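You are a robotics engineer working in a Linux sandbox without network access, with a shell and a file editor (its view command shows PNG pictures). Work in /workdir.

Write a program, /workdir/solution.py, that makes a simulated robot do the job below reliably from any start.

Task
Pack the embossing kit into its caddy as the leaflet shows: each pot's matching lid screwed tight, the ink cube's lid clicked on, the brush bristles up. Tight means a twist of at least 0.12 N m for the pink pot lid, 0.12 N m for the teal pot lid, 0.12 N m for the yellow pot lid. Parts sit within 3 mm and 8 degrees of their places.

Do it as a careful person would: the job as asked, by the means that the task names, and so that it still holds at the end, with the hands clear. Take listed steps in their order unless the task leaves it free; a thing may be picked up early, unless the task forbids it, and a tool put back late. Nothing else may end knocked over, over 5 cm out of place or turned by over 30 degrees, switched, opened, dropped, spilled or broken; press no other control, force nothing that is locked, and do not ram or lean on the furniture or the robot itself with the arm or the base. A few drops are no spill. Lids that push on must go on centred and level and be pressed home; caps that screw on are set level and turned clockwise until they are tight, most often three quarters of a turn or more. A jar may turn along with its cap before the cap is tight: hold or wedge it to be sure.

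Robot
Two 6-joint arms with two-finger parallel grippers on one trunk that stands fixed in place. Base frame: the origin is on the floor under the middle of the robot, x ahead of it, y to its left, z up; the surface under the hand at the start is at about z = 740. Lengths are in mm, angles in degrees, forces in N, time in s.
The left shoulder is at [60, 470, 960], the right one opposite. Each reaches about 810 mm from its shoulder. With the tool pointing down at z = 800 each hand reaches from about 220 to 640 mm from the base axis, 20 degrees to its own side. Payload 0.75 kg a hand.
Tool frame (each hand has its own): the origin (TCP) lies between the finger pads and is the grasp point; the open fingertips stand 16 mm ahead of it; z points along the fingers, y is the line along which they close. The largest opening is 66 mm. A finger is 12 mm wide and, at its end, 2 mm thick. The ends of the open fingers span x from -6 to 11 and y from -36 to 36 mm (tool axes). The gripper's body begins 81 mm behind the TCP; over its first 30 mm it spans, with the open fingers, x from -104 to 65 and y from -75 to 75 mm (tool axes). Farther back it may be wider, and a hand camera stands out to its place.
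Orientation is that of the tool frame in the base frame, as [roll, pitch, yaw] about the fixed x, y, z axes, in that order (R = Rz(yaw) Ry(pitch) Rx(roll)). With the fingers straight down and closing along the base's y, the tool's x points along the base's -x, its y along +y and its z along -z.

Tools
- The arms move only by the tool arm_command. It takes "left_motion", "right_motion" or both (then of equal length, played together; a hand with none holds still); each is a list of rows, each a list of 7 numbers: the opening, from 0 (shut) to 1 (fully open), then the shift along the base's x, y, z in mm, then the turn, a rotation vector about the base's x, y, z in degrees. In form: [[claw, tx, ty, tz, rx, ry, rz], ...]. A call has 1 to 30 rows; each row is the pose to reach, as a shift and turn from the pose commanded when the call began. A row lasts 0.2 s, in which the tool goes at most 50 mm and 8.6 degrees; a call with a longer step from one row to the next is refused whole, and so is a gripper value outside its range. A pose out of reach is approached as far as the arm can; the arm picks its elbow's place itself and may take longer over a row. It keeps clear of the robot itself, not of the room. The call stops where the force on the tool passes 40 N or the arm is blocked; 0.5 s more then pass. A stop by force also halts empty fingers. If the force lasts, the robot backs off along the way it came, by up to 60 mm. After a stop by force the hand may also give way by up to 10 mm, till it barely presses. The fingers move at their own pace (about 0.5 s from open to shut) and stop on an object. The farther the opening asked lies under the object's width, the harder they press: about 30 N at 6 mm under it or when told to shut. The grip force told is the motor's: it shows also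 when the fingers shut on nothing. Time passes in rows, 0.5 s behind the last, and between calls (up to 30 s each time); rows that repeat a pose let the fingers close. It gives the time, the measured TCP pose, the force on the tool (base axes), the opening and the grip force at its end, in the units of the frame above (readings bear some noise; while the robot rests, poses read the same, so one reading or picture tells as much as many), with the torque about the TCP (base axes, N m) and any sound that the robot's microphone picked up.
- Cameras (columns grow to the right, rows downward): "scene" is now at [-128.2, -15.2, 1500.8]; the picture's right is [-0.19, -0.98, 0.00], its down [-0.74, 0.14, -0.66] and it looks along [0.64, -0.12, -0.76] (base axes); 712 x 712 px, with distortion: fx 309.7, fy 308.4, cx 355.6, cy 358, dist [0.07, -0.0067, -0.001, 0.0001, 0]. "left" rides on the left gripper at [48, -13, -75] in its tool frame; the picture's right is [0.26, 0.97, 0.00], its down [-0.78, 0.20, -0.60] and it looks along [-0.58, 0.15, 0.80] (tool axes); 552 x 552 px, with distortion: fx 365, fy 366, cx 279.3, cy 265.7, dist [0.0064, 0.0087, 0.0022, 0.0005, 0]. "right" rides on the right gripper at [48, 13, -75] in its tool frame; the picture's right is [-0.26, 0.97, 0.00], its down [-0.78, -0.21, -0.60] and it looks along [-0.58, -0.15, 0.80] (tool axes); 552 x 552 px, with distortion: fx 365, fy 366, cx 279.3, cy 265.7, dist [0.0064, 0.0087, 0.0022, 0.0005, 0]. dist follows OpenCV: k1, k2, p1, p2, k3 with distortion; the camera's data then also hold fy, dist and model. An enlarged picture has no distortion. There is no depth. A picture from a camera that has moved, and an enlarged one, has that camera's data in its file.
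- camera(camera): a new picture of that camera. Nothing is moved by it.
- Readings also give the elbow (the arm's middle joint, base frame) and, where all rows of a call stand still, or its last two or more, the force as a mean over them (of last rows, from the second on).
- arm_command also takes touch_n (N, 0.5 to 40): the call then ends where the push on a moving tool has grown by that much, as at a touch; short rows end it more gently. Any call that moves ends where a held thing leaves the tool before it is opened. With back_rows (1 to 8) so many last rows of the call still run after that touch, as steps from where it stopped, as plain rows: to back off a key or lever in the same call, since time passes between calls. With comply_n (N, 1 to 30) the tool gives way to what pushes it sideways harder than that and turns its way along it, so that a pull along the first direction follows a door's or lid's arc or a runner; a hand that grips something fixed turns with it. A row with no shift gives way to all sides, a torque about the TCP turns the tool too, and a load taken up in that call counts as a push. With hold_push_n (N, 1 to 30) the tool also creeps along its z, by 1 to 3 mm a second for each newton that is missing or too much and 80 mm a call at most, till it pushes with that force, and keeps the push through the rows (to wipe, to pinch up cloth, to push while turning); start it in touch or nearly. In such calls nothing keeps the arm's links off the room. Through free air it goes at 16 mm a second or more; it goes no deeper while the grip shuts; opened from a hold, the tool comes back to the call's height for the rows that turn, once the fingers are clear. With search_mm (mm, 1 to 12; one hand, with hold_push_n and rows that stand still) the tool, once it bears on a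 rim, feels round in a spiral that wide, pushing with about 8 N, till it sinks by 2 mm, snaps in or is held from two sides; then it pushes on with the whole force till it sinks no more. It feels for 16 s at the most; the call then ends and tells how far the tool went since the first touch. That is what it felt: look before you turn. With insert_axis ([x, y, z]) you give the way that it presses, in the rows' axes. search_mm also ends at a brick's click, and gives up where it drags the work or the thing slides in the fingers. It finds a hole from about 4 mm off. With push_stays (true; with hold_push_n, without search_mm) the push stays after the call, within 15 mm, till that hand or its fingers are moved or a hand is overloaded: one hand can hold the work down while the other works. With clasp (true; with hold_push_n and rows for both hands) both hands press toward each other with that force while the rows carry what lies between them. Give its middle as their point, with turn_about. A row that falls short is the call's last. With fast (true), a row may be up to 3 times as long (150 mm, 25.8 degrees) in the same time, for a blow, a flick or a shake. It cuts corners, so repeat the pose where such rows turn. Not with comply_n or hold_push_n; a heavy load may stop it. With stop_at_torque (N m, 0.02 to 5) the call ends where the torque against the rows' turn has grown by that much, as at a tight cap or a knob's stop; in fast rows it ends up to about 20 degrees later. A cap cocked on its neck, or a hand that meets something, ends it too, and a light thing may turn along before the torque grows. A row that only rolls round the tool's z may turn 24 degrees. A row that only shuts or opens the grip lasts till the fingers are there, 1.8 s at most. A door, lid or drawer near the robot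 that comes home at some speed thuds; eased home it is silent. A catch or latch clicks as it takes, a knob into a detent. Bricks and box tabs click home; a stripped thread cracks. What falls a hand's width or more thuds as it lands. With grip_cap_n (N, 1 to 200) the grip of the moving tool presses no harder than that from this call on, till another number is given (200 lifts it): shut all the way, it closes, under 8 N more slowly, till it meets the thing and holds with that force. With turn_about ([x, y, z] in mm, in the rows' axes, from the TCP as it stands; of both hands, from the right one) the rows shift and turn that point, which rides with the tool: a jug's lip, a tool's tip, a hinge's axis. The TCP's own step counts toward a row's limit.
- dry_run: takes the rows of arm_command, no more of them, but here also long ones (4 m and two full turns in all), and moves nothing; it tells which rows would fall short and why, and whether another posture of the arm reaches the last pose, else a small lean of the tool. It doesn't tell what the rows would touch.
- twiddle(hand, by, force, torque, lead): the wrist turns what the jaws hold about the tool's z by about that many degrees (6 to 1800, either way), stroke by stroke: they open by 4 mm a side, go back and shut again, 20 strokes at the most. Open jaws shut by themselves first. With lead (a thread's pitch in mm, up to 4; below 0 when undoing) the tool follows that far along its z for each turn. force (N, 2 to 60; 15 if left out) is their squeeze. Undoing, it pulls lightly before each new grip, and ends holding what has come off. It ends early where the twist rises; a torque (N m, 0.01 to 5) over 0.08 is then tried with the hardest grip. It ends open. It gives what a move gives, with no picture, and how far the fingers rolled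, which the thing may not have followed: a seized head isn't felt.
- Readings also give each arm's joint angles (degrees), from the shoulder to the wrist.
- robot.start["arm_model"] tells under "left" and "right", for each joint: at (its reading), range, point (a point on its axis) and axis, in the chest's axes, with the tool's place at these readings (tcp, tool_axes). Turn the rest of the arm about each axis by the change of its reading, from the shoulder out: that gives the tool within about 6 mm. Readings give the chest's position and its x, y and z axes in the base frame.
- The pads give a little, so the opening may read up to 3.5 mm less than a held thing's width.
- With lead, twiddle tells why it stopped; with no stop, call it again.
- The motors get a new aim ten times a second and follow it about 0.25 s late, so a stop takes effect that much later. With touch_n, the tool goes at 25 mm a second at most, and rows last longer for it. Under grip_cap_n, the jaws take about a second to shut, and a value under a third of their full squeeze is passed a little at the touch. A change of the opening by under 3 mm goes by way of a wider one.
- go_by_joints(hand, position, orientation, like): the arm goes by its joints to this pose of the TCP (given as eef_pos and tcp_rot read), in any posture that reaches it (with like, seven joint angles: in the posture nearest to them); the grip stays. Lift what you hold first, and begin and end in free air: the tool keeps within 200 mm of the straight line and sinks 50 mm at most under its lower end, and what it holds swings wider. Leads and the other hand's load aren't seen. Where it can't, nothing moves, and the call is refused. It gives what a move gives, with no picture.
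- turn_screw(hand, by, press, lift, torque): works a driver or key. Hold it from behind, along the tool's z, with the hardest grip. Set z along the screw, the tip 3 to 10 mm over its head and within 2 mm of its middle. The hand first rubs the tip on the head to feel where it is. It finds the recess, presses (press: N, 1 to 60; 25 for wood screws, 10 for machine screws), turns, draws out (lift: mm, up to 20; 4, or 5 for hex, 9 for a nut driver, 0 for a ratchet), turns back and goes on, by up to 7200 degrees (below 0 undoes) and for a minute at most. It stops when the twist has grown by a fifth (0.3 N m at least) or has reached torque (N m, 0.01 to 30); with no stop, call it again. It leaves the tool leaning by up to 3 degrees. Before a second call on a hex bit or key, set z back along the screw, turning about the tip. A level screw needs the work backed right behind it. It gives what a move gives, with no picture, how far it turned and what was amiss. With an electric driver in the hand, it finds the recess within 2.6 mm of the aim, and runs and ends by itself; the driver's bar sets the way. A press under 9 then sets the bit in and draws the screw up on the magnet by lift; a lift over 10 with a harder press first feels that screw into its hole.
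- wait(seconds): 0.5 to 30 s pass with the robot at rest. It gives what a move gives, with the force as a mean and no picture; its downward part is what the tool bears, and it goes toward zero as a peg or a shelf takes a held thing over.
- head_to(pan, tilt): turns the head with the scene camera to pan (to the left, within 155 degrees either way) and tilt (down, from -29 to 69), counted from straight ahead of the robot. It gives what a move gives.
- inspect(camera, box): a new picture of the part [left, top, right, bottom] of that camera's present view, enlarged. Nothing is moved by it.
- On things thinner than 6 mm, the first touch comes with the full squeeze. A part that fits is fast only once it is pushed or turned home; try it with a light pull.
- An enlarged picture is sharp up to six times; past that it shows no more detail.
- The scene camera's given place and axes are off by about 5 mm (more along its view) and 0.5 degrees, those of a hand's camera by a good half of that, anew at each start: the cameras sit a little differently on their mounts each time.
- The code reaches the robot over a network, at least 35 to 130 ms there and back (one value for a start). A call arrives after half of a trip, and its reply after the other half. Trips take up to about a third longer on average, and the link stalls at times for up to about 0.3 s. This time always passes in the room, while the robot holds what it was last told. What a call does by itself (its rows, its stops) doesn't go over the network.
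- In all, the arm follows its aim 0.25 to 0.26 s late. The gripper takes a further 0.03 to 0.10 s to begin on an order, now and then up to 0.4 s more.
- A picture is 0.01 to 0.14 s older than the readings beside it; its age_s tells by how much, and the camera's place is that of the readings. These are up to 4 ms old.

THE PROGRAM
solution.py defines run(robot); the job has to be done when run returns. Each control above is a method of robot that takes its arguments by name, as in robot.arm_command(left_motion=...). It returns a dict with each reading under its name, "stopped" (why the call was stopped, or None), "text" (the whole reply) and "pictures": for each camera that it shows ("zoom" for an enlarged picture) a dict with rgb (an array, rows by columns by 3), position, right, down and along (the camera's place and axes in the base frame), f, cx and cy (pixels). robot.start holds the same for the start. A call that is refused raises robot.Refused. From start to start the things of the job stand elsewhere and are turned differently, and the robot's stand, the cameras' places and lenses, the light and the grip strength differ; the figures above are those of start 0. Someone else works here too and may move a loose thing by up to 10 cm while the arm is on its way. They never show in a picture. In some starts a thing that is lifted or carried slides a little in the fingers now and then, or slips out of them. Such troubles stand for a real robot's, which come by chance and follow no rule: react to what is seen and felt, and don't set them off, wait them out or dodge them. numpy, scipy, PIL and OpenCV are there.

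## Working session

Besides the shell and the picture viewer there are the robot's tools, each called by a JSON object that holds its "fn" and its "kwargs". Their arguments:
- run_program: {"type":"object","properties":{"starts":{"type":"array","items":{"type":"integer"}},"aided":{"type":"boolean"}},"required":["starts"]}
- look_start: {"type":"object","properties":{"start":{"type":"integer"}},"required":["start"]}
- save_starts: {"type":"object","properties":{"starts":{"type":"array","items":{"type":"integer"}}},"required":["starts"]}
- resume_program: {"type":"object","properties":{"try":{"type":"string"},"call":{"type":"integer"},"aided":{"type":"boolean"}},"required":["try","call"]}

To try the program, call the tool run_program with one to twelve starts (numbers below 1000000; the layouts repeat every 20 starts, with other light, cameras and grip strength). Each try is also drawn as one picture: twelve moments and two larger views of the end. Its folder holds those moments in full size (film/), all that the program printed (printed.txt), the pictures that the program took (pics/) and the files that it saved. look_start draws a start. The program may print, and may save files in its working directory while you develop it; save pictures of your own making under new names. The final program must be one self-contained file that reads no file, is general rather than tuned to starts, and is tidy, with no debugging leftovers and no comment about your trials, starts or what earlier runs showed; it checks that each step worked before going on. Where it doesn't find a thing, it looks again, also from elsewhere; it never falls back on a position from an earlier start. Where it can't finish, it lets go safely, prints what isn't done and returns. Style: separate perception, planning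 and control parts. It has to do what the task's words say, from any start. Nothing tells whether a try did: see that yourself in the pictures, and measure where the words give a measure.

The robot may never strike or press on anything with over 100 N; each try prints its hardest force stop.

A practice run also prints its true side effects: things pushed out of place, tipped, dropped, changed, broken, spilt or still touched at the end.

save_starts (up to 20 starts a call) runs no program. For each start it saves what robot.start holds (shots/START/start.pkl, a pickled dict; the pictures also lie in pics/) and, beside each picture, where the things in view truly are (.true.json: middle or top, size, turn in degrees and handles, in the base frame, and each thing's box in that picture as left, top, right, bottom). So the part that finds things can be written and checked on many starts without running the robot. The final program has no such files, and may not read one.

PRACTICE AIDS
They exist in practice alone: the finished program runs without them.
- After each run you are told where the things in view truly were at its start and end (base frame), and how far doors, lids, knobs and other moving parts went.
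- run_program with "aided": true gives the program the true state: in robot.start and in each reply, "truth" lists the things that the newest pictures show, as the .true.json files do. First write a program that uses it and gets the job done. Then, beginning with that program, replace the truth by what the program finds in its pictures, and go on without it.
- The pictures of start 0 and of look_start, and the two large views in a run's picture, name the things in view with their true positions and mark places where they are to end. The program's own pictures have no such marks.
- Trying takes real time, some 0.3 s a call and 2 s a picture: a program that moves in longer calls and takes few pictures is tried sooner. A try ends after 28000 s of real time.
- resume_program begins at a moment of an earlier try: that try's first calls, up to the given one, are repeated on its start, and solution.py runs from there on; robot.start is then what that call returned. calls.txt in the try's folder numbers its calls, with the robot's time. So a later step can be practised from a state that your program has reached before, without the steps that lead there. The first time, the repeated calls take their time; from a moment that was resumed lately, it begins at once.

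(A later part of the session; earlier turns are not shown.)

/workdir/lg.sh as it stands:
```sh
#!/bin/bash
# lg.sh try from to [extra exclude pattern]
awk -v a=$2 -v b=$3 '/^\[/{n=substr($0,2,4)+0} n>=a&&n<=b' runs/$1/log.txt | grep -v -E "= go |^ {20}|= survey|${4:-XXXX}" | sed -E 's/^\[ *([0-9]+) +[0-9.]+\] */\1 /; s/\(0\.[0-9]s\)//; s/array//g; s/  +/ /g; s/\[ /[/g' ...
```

```bash
cd /workdir && ./lg.sh 027_start13 0 9999 "home_in|= lower|= grip|calibrate|come_down" | head -230
```

```text
0 STEP
29 STEP
51 STEP
56 carry pink pot
56 pick left Hold(pink pot,left,pitch -10,cost 0.4)
58 = measure pink pot sup 0.81 like 0.65 shown 1.00 doubt 0.01 at [341.7 238.5 773.2] lean 0.0 ERR [0.2 -0.6 0.2] tilt 0 
71 = grasp_on change [-0.7 -0. -0.9 -0.3 0.2 0.1] sup [0.86, 0.86, 0.46, 0.86, 0.86, 0.86, 0.25] at [341.4 240.1 794.8] lean 0.3 ERR [0.6 -0. 0.8] tilt 0 
71 put left None
73 = grasp_on change [0.2 -0. 0. -0. 0. 0. ] sup [0.81, 0.81, 0.38, 0.81, 0.81, 0.81, 0.29] at [335.7 -72.3 872.4] lean 0.2 ERR [-0.5 1.3 0.6] tilt 0 
73 = measure caddy sup 0.94 like 0.53 shown 0.44 doubt 0.00 at [394.1 -25.8 760. ] lean 0.1 yaw 63.5 TRUE (([392., -27., 760.]), 63.0, 0) 
73 hover left <[335.1 -74.6 779.8] lean 0> <[336.3 -75.6 789. ] lean 170> 25
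75 = grasp_on change [0. -0. 0. 0. 0.1 -0. ] sup [0.82, 0.82, 0.34, 0.82, 0.82, 0.82, 0.26] at [334.8 -72.8 805.9] lean 0.3 ERR [0.2 0.8 1.1] tilt 0 
86 = let_go true (([332., -75., 780.]), -172.0, 0) in caddy [-70.01 31.67 20. ] 
86 STEP
93 carry teal pot
93 pick left Hold(teal pot,left,pitch 0,cost 0.1)
95 = measure teal pot sup 0.73 like 0.27 shown 1.00 doubt 0.00 at [541.9 236.8 773. ] lean 0.0 ERR [-0.9 -0.4 0. ] tilt 0 
104 = grasp_on change [-0.1 0. -0.8 -0.1 0.2 -0. ] sup [0.76, 0.76, 0.76, 0.76, 0.76, 0.76, 0.2] at [539.8 238.2 791. ] lean 0.8 ERR [-0.6 -0.2 1. ] tilt 1 
104 put left None
106 = grasp_on change [0. 0. -0.1 -0.1 0.1 0. ] sup [0.84, 0.84, 0.83, 0.84, 0.84, 0.84, 0.31] at [374.9 -21. 871.1] lean 0.1 ERR [-0.6 0.4 1.2] tilt 0 
106 = measure caddy sup 0.93 like 0.41 shown 0.49 doubt 0.00 at [394.4 -25.7 760. ] lean 0.1 yaw 63.1 TRUE (([392., -27., 760.]), 63.0, 0) 
106 hover left <[366.7 -11.6 779.9] lean 0> <[368.6 -14.2 788.2] lean 180> 25
108 = grasp_on change [1.6 -0.2 -1. 0.3 2.1 -0. ] sup [0.81, 0.84, 0.84, 0.43, 0.84, 0.46, 0.27] at [364. -10.5 804. ] lean 2.3 ERR [0.6 1.6 2.1] tilt 0 
118 = press 3.0 at [364.4 -8.6 762.6] F [-10.1 16.3 0.2] M [-0.29 -0.24 0.03] q [-57. 59. 45. -1. 80. -2.] 
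126 = let_go true (([367., -15., 780.]), 153.0, 0) in caddy [0.22 30.41 20. ] 
126 STEP
133 carry yellow pot
133 pick left Hold(yellow pot,left,pitch 0,cost 0.0)
135 = measure yellow pot sup 0.86 like 0.48 shown 1.00 doubt 0.00 at [558.1 324.2 773.1] lean 0.0 ERR [0.1 -1.5 -0. ] tilt 0 
142 = grasp_on change [-0.7 0.1 -1.1 -0.1 0.1 0. ] sup [0.9, 0.89, 0.89, 0.9, 0.89, 0.89, 0.23] at [557.7 325.2 793.9] lean 0.2 ERR [-0.6 -0.3 0.8] tilt 0 
142 put left None
144 = grasp_on change [0. -0. -0. 0. -0. 0.] sup [0.92, 0.92, 0.92, 0.92, 0.92, 0.92, 0.24] at [410. 35.3 871.8] lean 0.1 ERR [0.1 0.7 0.9] tilt 0 
144 = measure caddy sup 0.89 like 0.71 shown 0.30 doubt 0.00 at [396.6 -28.2 759.7] lean 0.1 yaw 63.3 TRUE (([394., -29., 760.]), 63.0, 0) 
144 hover left <[400.3 48.3 779.6] lean 0> <[402.1 45.9 787.7] lean 180> 25
146 = grasp_on change [0. -0. -0. -0. -0. 0.] sup [0.92, 0.92, 0.92, 0.92, 0.92, 0.92, 0.3] at [399.8 49. 804.7] lean 0.2 ERR [0. 0.3 1.1] tilt 1 
157 = let_go true (([399., 47., 780.]), 45.0, 0) in caddy [70.42 31.39 20. ] 
157 STEP
164 carry pink lid
164 pick right Hold(pink lid,right,pitch -20,cost 0.9)
167 = measure pink lid sup 0.97 like 0.97 shown 1.00 doubt 0.00 at [543.1 -56.5 755.1] lean 0.0 ERR [-0.2 -0.8 0.3] tilt 0 
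173 = grasp_on change [-0.1 -0.3 -0.3 -0.1 -1.3 0. ] sup [0.91, 0.91, 0.47, 0.9, 0.91, 0.91, 0.25] at [540.6 -57.5 770.9] lean 0.8 ERR [0. -1.3 0.1] tilt 1 
173 put right None
175 = grasp_on change [-0.3 0.1 0.7 0.1 1. -0. ] sup [0.92, 0.92, 0.37, 0.42, 0.92, 0.92, 0.92] at [324.2 -76.8 899.2] lean 1.4 ERR [-0. -1.9 0.4] tilt 1 
175 = measure pink pot sup 0.81 like 0.76 shown 0.76 doubt 0.00 at [337.8 -76.2 779.9] lean 1.3 ERR [0.2 -1.3 0.1] tilt 0 
175 hover right <[338. -76.6 800.9] lean 1> <[338. -76.8 812.7] lean 162> 19
177 = grasp_on change [0.2 -0.1 0.1 -0.2 -1.1 0.1] sup [0.84, 0.84, 0.51, 0.84, 0.84, 0.84, 0.82] at [337.2 -75.9 821.2] lean 1.6 ERR [0.7 -1.6 -0.5] tilt 1 
187 = press 4.0 at [339.1 -75.3 797.8] F [4.4 6.4 10.4] M [-0.19 0.12 -0.13] q [62. 31. 96. -26. 46. 70.] 
190 = let_go true (([335., -76., 805.]), 57.0, 0) in caddy [-69.12 32.12 45. ] rel 131.0 turned 0 
190 STEP
196 fasten pink lid
196 screw_on right pink lid Stroke(right pitch 0 angle 280)
199 = measure pink lid sup 0.96 like 0.94 shown 1.00 doubt 0.00 at [338. -75.5 804.1] lean 0.1 ERR [-0.1 -0.5 -0.6] tilt 0 
208 = press 10.0 at [338.1 -74.8 811.7] F [-2.1 -4.5 11.1] M [0.48 -0.31 0. ] q [56. 36. 83. -3. 63. -139.] 
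210 = press 10.0 at [336.4 -75.5 809.7] F [-0.7 -1.9 8.8] M [-0.01 0.08 0. ] q [56. 36. 83. -3. 63. 140.] 
212 = let_go true (([334., -77., 802.]), 140.0, 0) in caddy [-70.01 31.67 42. ] rel 42.0 turned 270 
216 = measure pink lid sup 0.94 like 0.94 shown 1.00 doubt 0.00 at [336.9 -77. 802.6] lean 0.0 ERR [-1.8 -0.4 0.8] tilt 0 
227 = press 23.0 at [337.3 -76.5 809.3] F [6.3 7.1 25.7] M [0.19 -0.14 0. ] q [56. 36. 83. -3. 63. -140.] 
229 = press 23.0 at [336.9 -77. 807.9] F [5.4 5.4 23. ] M [0.27 -0.13 0.16] q [56. 35. 84. -3. 62. 140.] 
231 = let_go true (([334., -78., 801.]), -139.0, 0) in caddy [-70.01 31.67 41. ] rel 222.0 turned 540 
235 = measure pink lid sup 0.90 like 0.95 shown 1.00 doubt 0.00 at [337.1 -77.7 800.5] lean 4.3 ERR [-0.6 -1.2 -0.2] tilt 0 
244 = press 25.0 at [337.5 -77. 807.7] F [8.6 10.1 29.1] M [0.14 0.1 -0.05] q [56. 35. 84. -3. 62. -139.] 
245 >> ['stopped in row 8 (right hand): the torque grew by the amount asked; the commanded pose is now the measured one']
245 !! press stopped in row 8 (right hand): the torque grew by the amount asked; the commanded pose is now the measured one
245 = meets_torque True 
248 = let_go true (([334., -78., 801.]), -140.0, 0) in caddy [-70.01 31.67 41. ] rel 221.0 turned 540 
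248 STEP
253 carry teal lid
253 pick right Hold(teal lid,right,pitch -20,cost 0.5)
255 = measure teal lid sup 0.58 like 0.91 shown 1.00 doubt 0.07 at [603.2 -296.5 751.9] lean 19.0 ERR [0.5 -1.2 -0.4] tilt 19 
266 = grasp_on change [-0.1 -0.3 -2.8 -0. -0.3 0. ] sup [0.91, 0.91, 0.48, 0.9, 0.91, 0.91, 0.4] at [601.2 -294.3 772.5] lean 19.6 ERR [0.8 -1.1 0.2] tilt 19 
266 put right None
268 = grasp_on change [-0.5 -0. 1.1 -0. -0.8 0. ] sup [0.79, 0.81, 0.43, 0.43, 0.77, 0.81, 0.4] at [351.7 -20.9 900.9] lean 0.3 ERR [0.8 -1.7 -0. ] tilt 1 
268 = measure teal pot sup 0.86 like 0.71 shown 0.77 doubt 0.00 at [369.7 -14. 779.6] lean 0.7 ERR [-0.4 -0.2 -0.3] tilt 0 
268 hover right <[369.9 -13.8 800.6] lean 1> <[370.4 -13.8 808.7] lean 160> 19
270 = grasp_on change [0. -0. 0.3 -0.1 -0.4 0. ] sup [0.77, 0.77, 0.62, 0.63, 0.77, 0.46, 0.39] at [370.3 -12.9 821.5] lean 0.2 ERR [0. -0.6 -0.4] tilt 0 
277 = press 4.0 at [370.5 -13.3 797.6] F [-1.2 -2.6 7.5] M [0.33 -0.18 0.16] q [61. 41. 77. -19. 50. 44.] 
280 = let_go true (([367., -14., 805.]), 9.0, 0) in caddy [1.11 30.87 45. ] rel 144.0 turned 0 
280 STEP
287 fasten teal lid
287 screw_on right teal lid Stroke(right pitch 0 angle 280)
290 = measure teal lid sup 0.87 like 0.95 shown 1.00 doubt 0.00 at [368.9 -13.2 802.8] lean 0.1 ERR [-0.4 0.8 -2.1] tilt 0 
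297 = press 10.0 at [368.4 -13.2 811.5] F [1.9 1.7 14.5] M [0.19 -0.22 0.01] q [57. 49. 58. -3. 74. -138.] 
299 = press 10.0 at [368.9 -14.2 809.7] F [-1.6 -3.5 10.1] M [0.36 -0.11 0.06] q [57. 49. 59. -3. 74. 141.] 
301 = let_go true (([366., -15., 802.]), 94.0, 0) in caddy [-0.24 31.3 42. ] rel 55.0 turned 270 
305 = measure teal lid sup 0.83 like 0.96 shown 1.00 doubt 0.00 at [367.9 -14.2 800.6] lean 0.3 ERR [-1.1 0.1 -1.2] tilt 0 
311 = press 23.0 at [368.2 -12.9 809.2] F [7.5 10.4 26.3] M [0.11 -0.15 -0.03] q [57. 49. 58. -3. 74. -139.] 
313 = press 23.0 at [367.9 -15.9 807.8] F [-2.4 -5.5 23.4] M [0.57 -0.1 0.1 ] q [57. 49. 59. -3. 74. 141.] 
315 = let_go true (([366., -15., 801.]), 175.0, 0) in caddy [0.22 30.41 41. ] rel 233.0 turned 540 
319 = measure teal lid sup 0.82 like 0.97 shown 1.00 doubt 0.00 at [367.5 -14.5 799.3] lean 0.4 ERR [-0.7 0.9 -1.5] tilt 0 
326 = press 25.0 at [368.2 -13.6 807.5] F [3.1 7. 29.5] M [0.41 -0.2 -0.03] q [57. 49. 58. -3. 74. -139.] 
327 >> ['stopped in row 8 (right hand): the torque grew by the amount asked; the commanded pose is now the measured one']
327 !! press stopped in row 8 (right hand): the torque grew by the amount asked; the commanded pose is now the measured one
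327 = meets_torque True 
330 = let_go true (([366., -15., 801.]), 174.0, 0) in caddy [0.22 30.41 41. ] rel 232.0 turned 540 
330 STEP
335 carry yellow lid
335 pick right Hold(yellow lid,right,pitch 20,cost 1.0)
337 = measure yellow lid sup 0.97 like 0.96 shown 1.00 doubt 0.00 at [325.2 -259.2 755.1] lean 0.0 ERR [-0.2 -0.1 0.7] tilt 0 
350 = grasp_on change [-0.8 -0.3 0. 0.1 0.6 0. ] sup [0.96, 0.96, 0.96, 0.96, 0.96, 0.97, 0.95] at [326.4 -257.2 777.3] lean 0.1 ERR [-0.1 -0.3 -0.1] tilt 1 
350 put right None
352 = grasp_on change [0.1 -0. -0.6 -0.1 -2.8 -0. ] sup [0.96, 0.96, 0.72, 0.96, 0.96, 0.86, 0.89] at [415.6 0.8 889.6] lean 2.8 ERR [0.2 -0.3 -0.3] tilt 1 
352 = measure yellow pot sup 0.59 like 0.53 shown 0.76 doubt 0.00 at [400.7 48.6 780.7] lean 1.0 ERR [-0.6 0.3 0.7] tilt 0 
352 hover right <[401. 48.5 801.7] lean 1> <[402.6 42.5 811.7] lean 160> 19
354 = grasp_on change [0.2 0.1 -0.5 -0. 2.8 -0. ] sup [0.96, 0.96, 0.73, 0.96, 0.96, 0.9, 0.9] at [400.5 46.4 818.2] lean 3.3 ERR [0.1 0.9 0.2] tilt 2 
364 = press 4.0 at [400.2 49.5 799.3] F [-14. -17. 5.5] M [0.37 -0.44 -0.09] q [51. 58. 45. 19. 69. 109.] 
367 = let_go true (([397., 48., 805.]), -69.0, 0) in caddy [70.42 31.39 45. ] rel 114.0 turned 0 
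367 STEP
374 fasten yellow lid
374 screw_on left yellow lid Stroke(left pitch 0 angle 280)
376 = measure yellow lid sup 0.91 like 0.98 shown 1.00 doubt 0.00 at [399.6 49.2 804. ] lean 0.4 ERR [-0.1 0.1 -1. ] tilt 0 
384 = press 10.0 at [400. 50. 812.] F [4.1 -4.3 16.8] M [-0.04 0.12 0. ] q [-50. 47. 61. -1. 74. -143.] 
386 = press 10.0 at [401.3 51.7 810.2] F [-2.9 2.7 8.3] M [-0.48 -0.23 0.11] q [-50. 47. 61. -1. 74. 137.] 
388 = let_go true (([396., 50., 802.]), 23.0, 0) in caddy [70.42 31.39 42. ] rel 20.0 turned 270 
392 = measure yellow lid sup 0.92 like 0.98 shown 1.00 doubt 0.00 at [398.2 50.5 802.5] lean 1.1 ERR [0.1 1.5 0.6] tilt 0 
401 = press 23.0 at [399.2 51. 809.5] F [7.8 -10. 26.1] M [-0.28 0. 0.01] q [-50. 47. 63. -1. 73. -143.] 
403 = press 23.0 at [406.3 58.8 808.1] F [7. -1.3 22.2] M [-0.12 -0.1 0.1 ] q [-49. 47. 63. -0. 73. 137.] 
405 = let_go true (([395., 50., 801.]), 151.0, 0) in caddy [69.97 32.28 41. ] rel 200.0 turned 540 
409 = measure yellow lid sup 0.88 like 0.98 shown 1.00 doubt 0.00 at [397.6 51. 800.7] lean 0.7 ERR [0.2 -0.6 -0.2] tilt 0 
416 = press 25.0 at [398.5 51.5 808. ] F [-3.9 3.2 25.4] M [-0.55 -0.3 0. ] q [-50. 46. 63. -1. 72. -143.] 
417 >> ['stopped in row 8 (left hand): the torque grew by the amount asked; the commanded pose is now the measured one']
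417 !! press stopped in row 8 (left hand): the torque grew by the amount asked; the commanded pose is now the measured one
417 = meets_torque True 
420 = let_go true (([396., 50., 801.]), 150.0, 0) in caddy [70.42 31.39 41. ] rel 203.0 turned 540 
420 STEP
424 carry ink cube
424 pick left Hold(ink cube,left,pitch 20,cost 1.9)
426 !! measure the ink cube is not where it was
426 STEP
430 carry ink cube
430 pick left Hold(ink cube,left,pitch 20,cost 1.9)
432 = measure ink cube sup 0.78 like 0.65 shown 1.00 doubt 0.00 at [410.6 170.7 763.2] lean 0.0 ERR [0.1 -1.8 0.1] tilt 0 
441 = grasp_on change [0.8 -0.1 0.5 -0.3 2.9 -0. ] sup [0.74, 0.74, 0.74, 0.73, 0.74, 0.74, 0.74] at [409.7 172.2 784.2] lean 2.9 ERR [-0.6 -1.3 0. ] tilt 0 
441 put left None
441 !! put the hand has no room at the ink cube
441 STEP
441 carry_on left
446 = grasp_on change [0. -0. -0. -0. 0. -0.] sup [0.74, 0.74, 0.73, 0.73, 0.74, 0.73, 0.74] at [409.6 172.4 787.3] lean 3.0 ERR [-0.5 -1.1 -0.9] tilt 0 
446 put left <[388.1 209.2 763.2] lean 0>
446 hover left <[388.1 209.2 763.2] lean 0> <[392.3 206.9 771.9] lean 162> 25
448 = grasp_on change [0.1 0.1 -0. -0. 0.9 -0.3] sup [0.71, 0.71, 0.74, 0.74, 0.71, 0.71, 0.71] at [388.4 210. 785.8] lean 1.0 ERR [0.3 -0.9 -0.5] tilt 3 
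461 = let_go true (([387., 209., 763.]), 60.0, 0) in caddy [208.01 111.6 3. ] 
461 STEP
467 carry ink cube
467 pick left Hold(ink cube,left,pitch 20,cost 1.8)
469 = measure ink cube sup 0.78 like 0.72 shown 1.00 doubt 0.00 at [388.6 209.1 763.3] lean 0.0 ERR [-0.4 -1.4 0. ] tilt 0 
479 = grasp_on change [-0.1 -0.1 0.1 -0.2 2.9 -0.1] sup [0.75, 0.75, 0.75, 0.75, 0.75, 0.75, 0.75] at [386.7 210.6 782.5] lean 3.5 ERR [-0.4 -0.5 -0.8] tilt 0 
479 put left None
482 = grasp_on change [-0.4 0.1 -0. 0.2 -1.5 -0.1] sup [0.82, 0.82, 0.82, 0.82, 0.82, 0.82, 0.82] at [369.5 -52.6 856.4] lean 1.7 ERR [0.7 -0. -0.4] tilt 3 
482 = measure caddy sup 0.88 like 0.97 shown 0.39 doubt 0.00 at [394.6 -25.5 759.8] lean 0.0 yaw 63.5 TRUE (([392., -27., 760.]), 63.0, 0) 
482 hover left <[408.1 -72.4 770. ] lean 0> <[402.2 -69.9 787.1] lean 163> 25
484 = grasp_on change [0.1 0. -0. 0.2 0.2 0.1] sup [0.76, 0.76, 0.77, 0.76, 0.76, 0.76, 0.75] at [409.5 -71.3 798.5] lean 0.2 ERR [-0.2 0.5 -0.3] tilt 1 
497 = let_go true (([405., -73., 770.]), -117.0, 0) in caddy [-35.08 -32.47 10. ] 
497 STEP
504 carry ink cube lid
504 pick right Hold(ink cube lid,right,pitch 0,cost 0.2)
506 = measure ink cube lid sup 0.98 like 0.82 shown 1.00 doubt 0.00 at [453.4 -259.9 755. ] lean 0.0 ERR [-1.6 1.8 0.5] tilt 0 
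517 = grasp_on change [-0.9 -0.2 -0.3 0.1 0.4 -0.1] sup [0.86, 0.87, 0.87, 0.87, 0.86, 0.86, 0.86] at [452.5 -260.7 775. ] lean 0.7 ERR [-1.3 1.7 0.6] tilt 0 
517 put right None
519 = grasp_on change [0.2 0.1 -0.2 -0.1 -0.2 -0.1] sup [0.7, 0.7, 0.7, 0.7, 0.7, 0.7, 0.36] at [416.5 -58.4 885.6] lean 0.6 ERR [-0.3 -0.3 0.8] tilt 1 
519 = measure ink cube sup 0.58 like 0.91 shown 0.80 doubt 0.00 at [408.7 -72.3 771.7] lean 0.4 ERR [-0.3 -0.4 1.9] tilt 0 
519 hover right <[408.6 -72.2 785.5] lean 0> <[409.8 -70.1 793.7] lean 180> 17
521 = grasp_on change [-0. 0. 0. -0.2 -0.3 -0. ] sup [0.75, 0.75, 0.75, 0.75, 0.75, 0.75, 0.75] at [408.9 -69.7 803.3] lean 0.2 ERR [-0.1 0.5 0.5] tilt 1 
526 = press 4.0 at [408.2 -72.3 779.6] F [-6.4 -9. 6. ] M [0.27 -0.31 0.03] q [50. 49. 65. -3. 69. -18.] 
529 = let_go true (([405., -73., 785.]), 153.0, 0) in caddy [-35.08 -32.47 25. ] rel 90.0 turned 0 
529 STEP
535 fasten ink cube lid
535 click_on right Hold(ink cube lid,right,pitch 0,cost 0.0)
537 = measure ink cube lid sup 0.94 like 0.79 shown 0.96 doubt 0.00 at [407.8 -72.1 785.6] lean 1.4 ERR [-0.6 0.5 0.9] tilt 0 
543 >> ['heard: snap']
543 = press 14.0 at [408.8 -72.2 790.8] F [-1.3 -1.5 15.6] M [0.04 -0.1 0.04] q [50. 47. 65. -3. 71. -19.] 
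545 = let_go true (([405., -74., 784.]), 152.0, 0) in caddy [-35.98 -32.92 24. ] rel 91.0 turned 0 
545 STEP
549 carry brush
549 pick right Hold(brush,right,pitch -20,cost 0.8)
551 = measure brush sup 0.60 like 0.36 shown 0.83 doubt 0.00 at [459.2 -345.5 802.8] lean 0.6 ERR [-1.2 2.1 0.5] tilt 0 
563 = grasp_on change [-0. 0.1 -0.3 -0.4 0.8 0.1] sup [0.78, 0.78, 0.71, 0.79, 0.78, 0.78, 0.78] at [459.3 -344.5 823.3] lean 1.3 ERR [-1.2 2.1 0. ] tilt 1 
563 put right None
565 = grasp_on change [-0. 0. -1.7 0.3 -3.4 -0.1] sup [0.92, 0.92, 0.92, 0.92, 0.92, 0.9, 0.9] at [439.9 5.2 851.2] lean 3.2 ERR [-1.3 0.1 1.3] tilt 1 
565 = measure caddy sup 0.89 like 0.99 shown 0.14 doubt 0.00 at [395.4 -25.9 760. ] lean 0.1 yaw 63.3 TRUE (([392., -27., 760.]), 63.0, 0) 
565 hover right <[456.3 21.8 805.5] lean 0> <[455.7 22.4 835.6] lean 159> 25
567 = grasp_on change [0. 0. 0. 0. -0. -0.] sup [0.81, 0.81, 0.81, 0.8, 0.8, 0.8, 0.4] at [455.3 21.8 828.2] lean 0.2 ERR [-0.9 0.4 1.2] tilt 2 
578 = let_go true (([453., 21., 805.]), -177.0, 0) in caddy [70.46 -32.56 45. ] 
578 STEP
585 put_back left
585 put_back right
```

View /workdir/runs/027_start13/film.png

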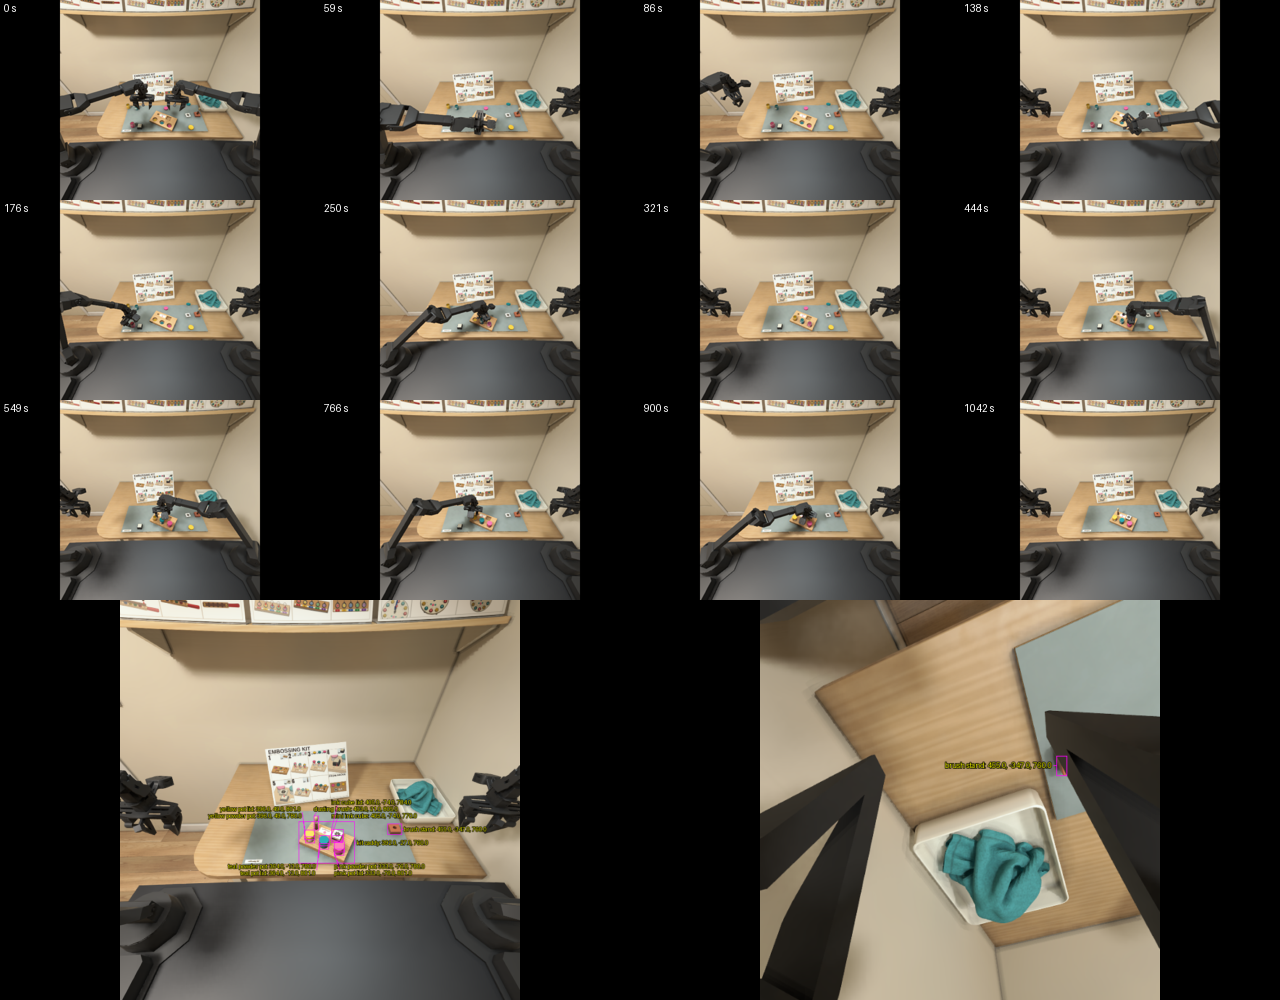

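{"fn": "run_program", "kwargs": {"starts": [8], "aided": true}}

```text
start 8: the program ran to its end; ended at 2062 s after 1168 calls; force stops 17, the hardest at 40 N; side effects: none; picture: runs/028_start8/film.png
truly, at the start (base frame, mm): kit caddy middle [502.0, -54.0, 760.0], turned -90.0 degrees; pink powder pot middle [344.0, -38.0, 773.0], turned -126.0 degrees; teal powder pot middle [402.0, 277.0, 773.0], turned 107.0 degrees; yellow powder pot middle [557.0, 275.0, 773.0], turned 51.0 degrees; mini ink cube middle [451.0, 210.0, 763.0], turned 37.0 degrees; dusting brush middle [484.0, -369.0, 803.0], turned 90.0 degrees; pink pot lid middle [501.0, -198.0, 755.0], turned 0.0 degrees; teal pot lid middle [478.0, -287.0, 755.0], turned -179.0 degrees; yellow pot lid middle [405.0, -245.0, 755.0], turned -159.0 degrees; ink cube lid middle [581.0, -366.0, 755.0], turned 154.0 degrees; embossing kit project board middle [470.0, -54.0, 744.0], turned -90.0 degrees; brush stand middle [484.0, -369.0, 760.0], turned -90.0 degrees
truly, at the end (base frame, mm): kit caddy middle [456.0, -39.0, 760.0], turned -89.0 degrees; pink powder pot middle [485.0, 32.0, 780.0], turned 90.0 degrees; teal powder pot middle [486.0, -38.0, 780.0], turned 20.0 degrees; yellow powder pot middle [488.0, -108.0, 780.0], turned -120.0 degrees; mini ink cube middle [422.0, -4.0, 770.0], turned 1.0 degrees; dusting brush middle [424.0, -110.0, 805.0], turned -178.0 degrees; pink pot lid middle [485.0, 32.0, 801.0], turned 67.0 degrees; teal pot lid middle [486.0, -38.0, 801.0], turned 130.0 degrees; yellow pot lid middle [488.0, -108.0, 801.0], turned 22.0 degrees; ink cube lid middle [422.0, -3.0, 785.0], turned -89.0 degrees; brush stand middle [481.0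, -370.0, 760.0], turned -90.0 degrees
the commanded pose is now the measured one
Setback: stopped in row 7 (right hand): the force on the tool passed its limit at 40 N (the readings are from after the stop); the commanded pose is now the measured one
Setback: stopped in row 7 (right hand): the force on the tool passed its limit at 40 N (the readings are from after the stop); the commanded pose is now the measured one
Setback: stopped in row 7 (right hand): the force on the tool passed its limit at 40 N (the readings are from after the stop); the commanded pose is now the measured one
Setback: stopped in row 20 (right hand): the force on the tool passed its limit at 40 N (the readings are from after the stop); the commanded pose is now the measured one
Setback: stopped in row 19 (right hand): the force on the tool passed its limit at 40 N (the readings are from after the stop); the commanded pose is now the measured one
Setback: stopped in row 19 (right hand): the force on the tool passed its limit at 40 N (the readings are from after the stop); the commanded pose is now the measured one
Setback: stopped in row 19 (right hand): the force on the tool passed its limit at 40 N (the readings are from after the stop); the commanded pose is now the measured one
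Setback: stopped in row 19 (right hand): the force on the tool passed its limit at 40 N (the readings are from after the stop); the commanded pose is now the measured one
Setback: stopped in row 19 (right hand): the force on the tool passed its limit at 40 N (the readings are from after the stop); the commanded pose is now the measured one
Setback: stopped in row 19 (right hand): the force on the tool passed its limit at 40 N (the readings are from after the stop); the commanded pose is now the measured one
Setback: stopped in row 19 (right hand): the force on the tool passed its limit at 40 N (the readings are from after the stop); the commanded pose is now the measured one
Setback: stopped in row 19 (right hand): the force on the tool passed its limit at 40 N (the readings are from after the stop); the commanded pose is now the measured one
Setback: stopped in row 19 (right hand): the force on the tool passed its limit at 40 N (the readings are from after the stop); the commanded pose is now the measured one
Setback: stopped in row 20 (right hand): the force on the tool passed its limit at 40 N (the readings are from after the stop); the commanded pose is now the measured one
Not done: ink cube, ink cube lid.
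calls 1168 clock 2062.3 cpu 210
```

{"fn": "run_program", "kwargs": {"starts": [0], "aided": true}}

```text
start 0: the program ran to its end; ended at 1321 s after 666 calls; force stops 4, the hardest at 40 N; side effects: none; picture: runs/029_start0/film.png
truly, at the start (base frame, mm): kit caddy middle [472.0, -134.0, 760.0], turned 99.0 degrees; pink powder pot middle [307.0, 110.0, 773.0], turned -56.0 degrees; teal powder pot middle [303.0, -217.0, 773.0], turned -38.0 degrees; yellow powder pot middle [448.0, 270.0, 760.0], turned 178.0 degrees; mini ink cube middle [299.0, -58.0, 763.0], turned -96.0 degrees; dusting brush middle [419.0, -449.0, 803.0], turned 90.0 degrees; pink pot lid middle [359.0, -332.0, 755.0], turned 106.0 degrees; teal pot lid middle [488.0, -438.0, 755.0], turned 179.0 degrees; yellow pot lid middle [495.0, 22.0, 755.0], turned -12.0 degrees; ink cube lid middle [341.0, -436.0, 755.0], turned 53.0 degrees; embossing kit project board middle [404.0, -134.0, 744.0], turned -90.0 degrees; brush stand middle [419.0, -449.0, 760.0], turned -90.0 degrees; embossing kit leaflet middle [704.0, -85.0, 873.0], turned -85.0 degrees; teal t-shirt middle [609.0, -628.0, 776.0], its own corners (two of the hem, then the upper outer ends) [[605.0, -549.0, 745.0], [613.0, -621.0, 745.0], [511.0, -677.0, 745.0], [686.0, -573.0, 745.0]], the middle of its top edge [586.0, -712.0, 749.0], 20% lying open
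truly, at the end (base frame, mm): kit caddy middle [466.0, -132.0, 760.0], turned 98.0 degrees; pink powder pot middle [446.0, -206.0, 780.0], turned -57.0 degrees; teal powder pot middle [435.0, -137.0, 780.0], turned -128.0 degrees; yellow powder pot middle [426.0, -68.0, 780.0], turned -136.0 degrees; mini ink cube middle [504.0, -163.0, 770.0], turned -172.0 degrees; dusting brush middle [489.0, -58.0, 805.0], turned 49.0 degrees; pink pot lid middle [446.0, -206.0, 801.0], turned -6.0 degrees; teal pot lid middle [435.0, -137.0, 801.0], turned 56.0 degrees; yellow pot lid middle [426.0, -68.0, 801.0], turned -154.0 degrees; ink cube lid middle [504.0, -163.0, 785.0], turned -172.0 degrees; brush stand middle [416.0, -450.0, 760.0], turned -90.0 degrees
Setback: the ink cube is not where it was
Setback: the ink cube is not where it was
Setback: stopped in row 16 (right hand): the force on the tool passed its limit at 40 N (the readings are from after the stop); the commanded pose is now the measured one
Setback: the ink cube is not where it was
Setback: stopped in row 16 (right hand): the force on the tool passed its limit at 40 N (the readings are from after the stop); the commanded pose is now the measured one
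Setback: the ink cube is not where it was
Setback: the ink cube is not where it was
Setback: stopped in row 17 (right hand): the force on the tool passed its limit at 40 N (the readings are from after the stop); the commanded pose is now the measured one
Setback: stopped in row 16 (right hand): the force on the tool passed its limit at 40 N (the readings are from after the stop); the commanded pose is now the measured one
Setback: the ink cube is nowhere to be seen
Not done: ink cube, ink cube lid.
calls 666 clock 1320.8 cpu 141
```

```bash
cd /workdir; ls -l --time-style=full-iso runs/028*/log.txt runs/029*/log.txt
```

```text
-rw-r--r-- 1 agent agent 132464 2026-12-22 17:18:34.812240519 +0000 runs/028_start8/log.txt
-rw-r--r-- 1 agent agent  73917 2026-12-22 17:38:15.228283662 +0000 runs/029_start0/log.txt
```

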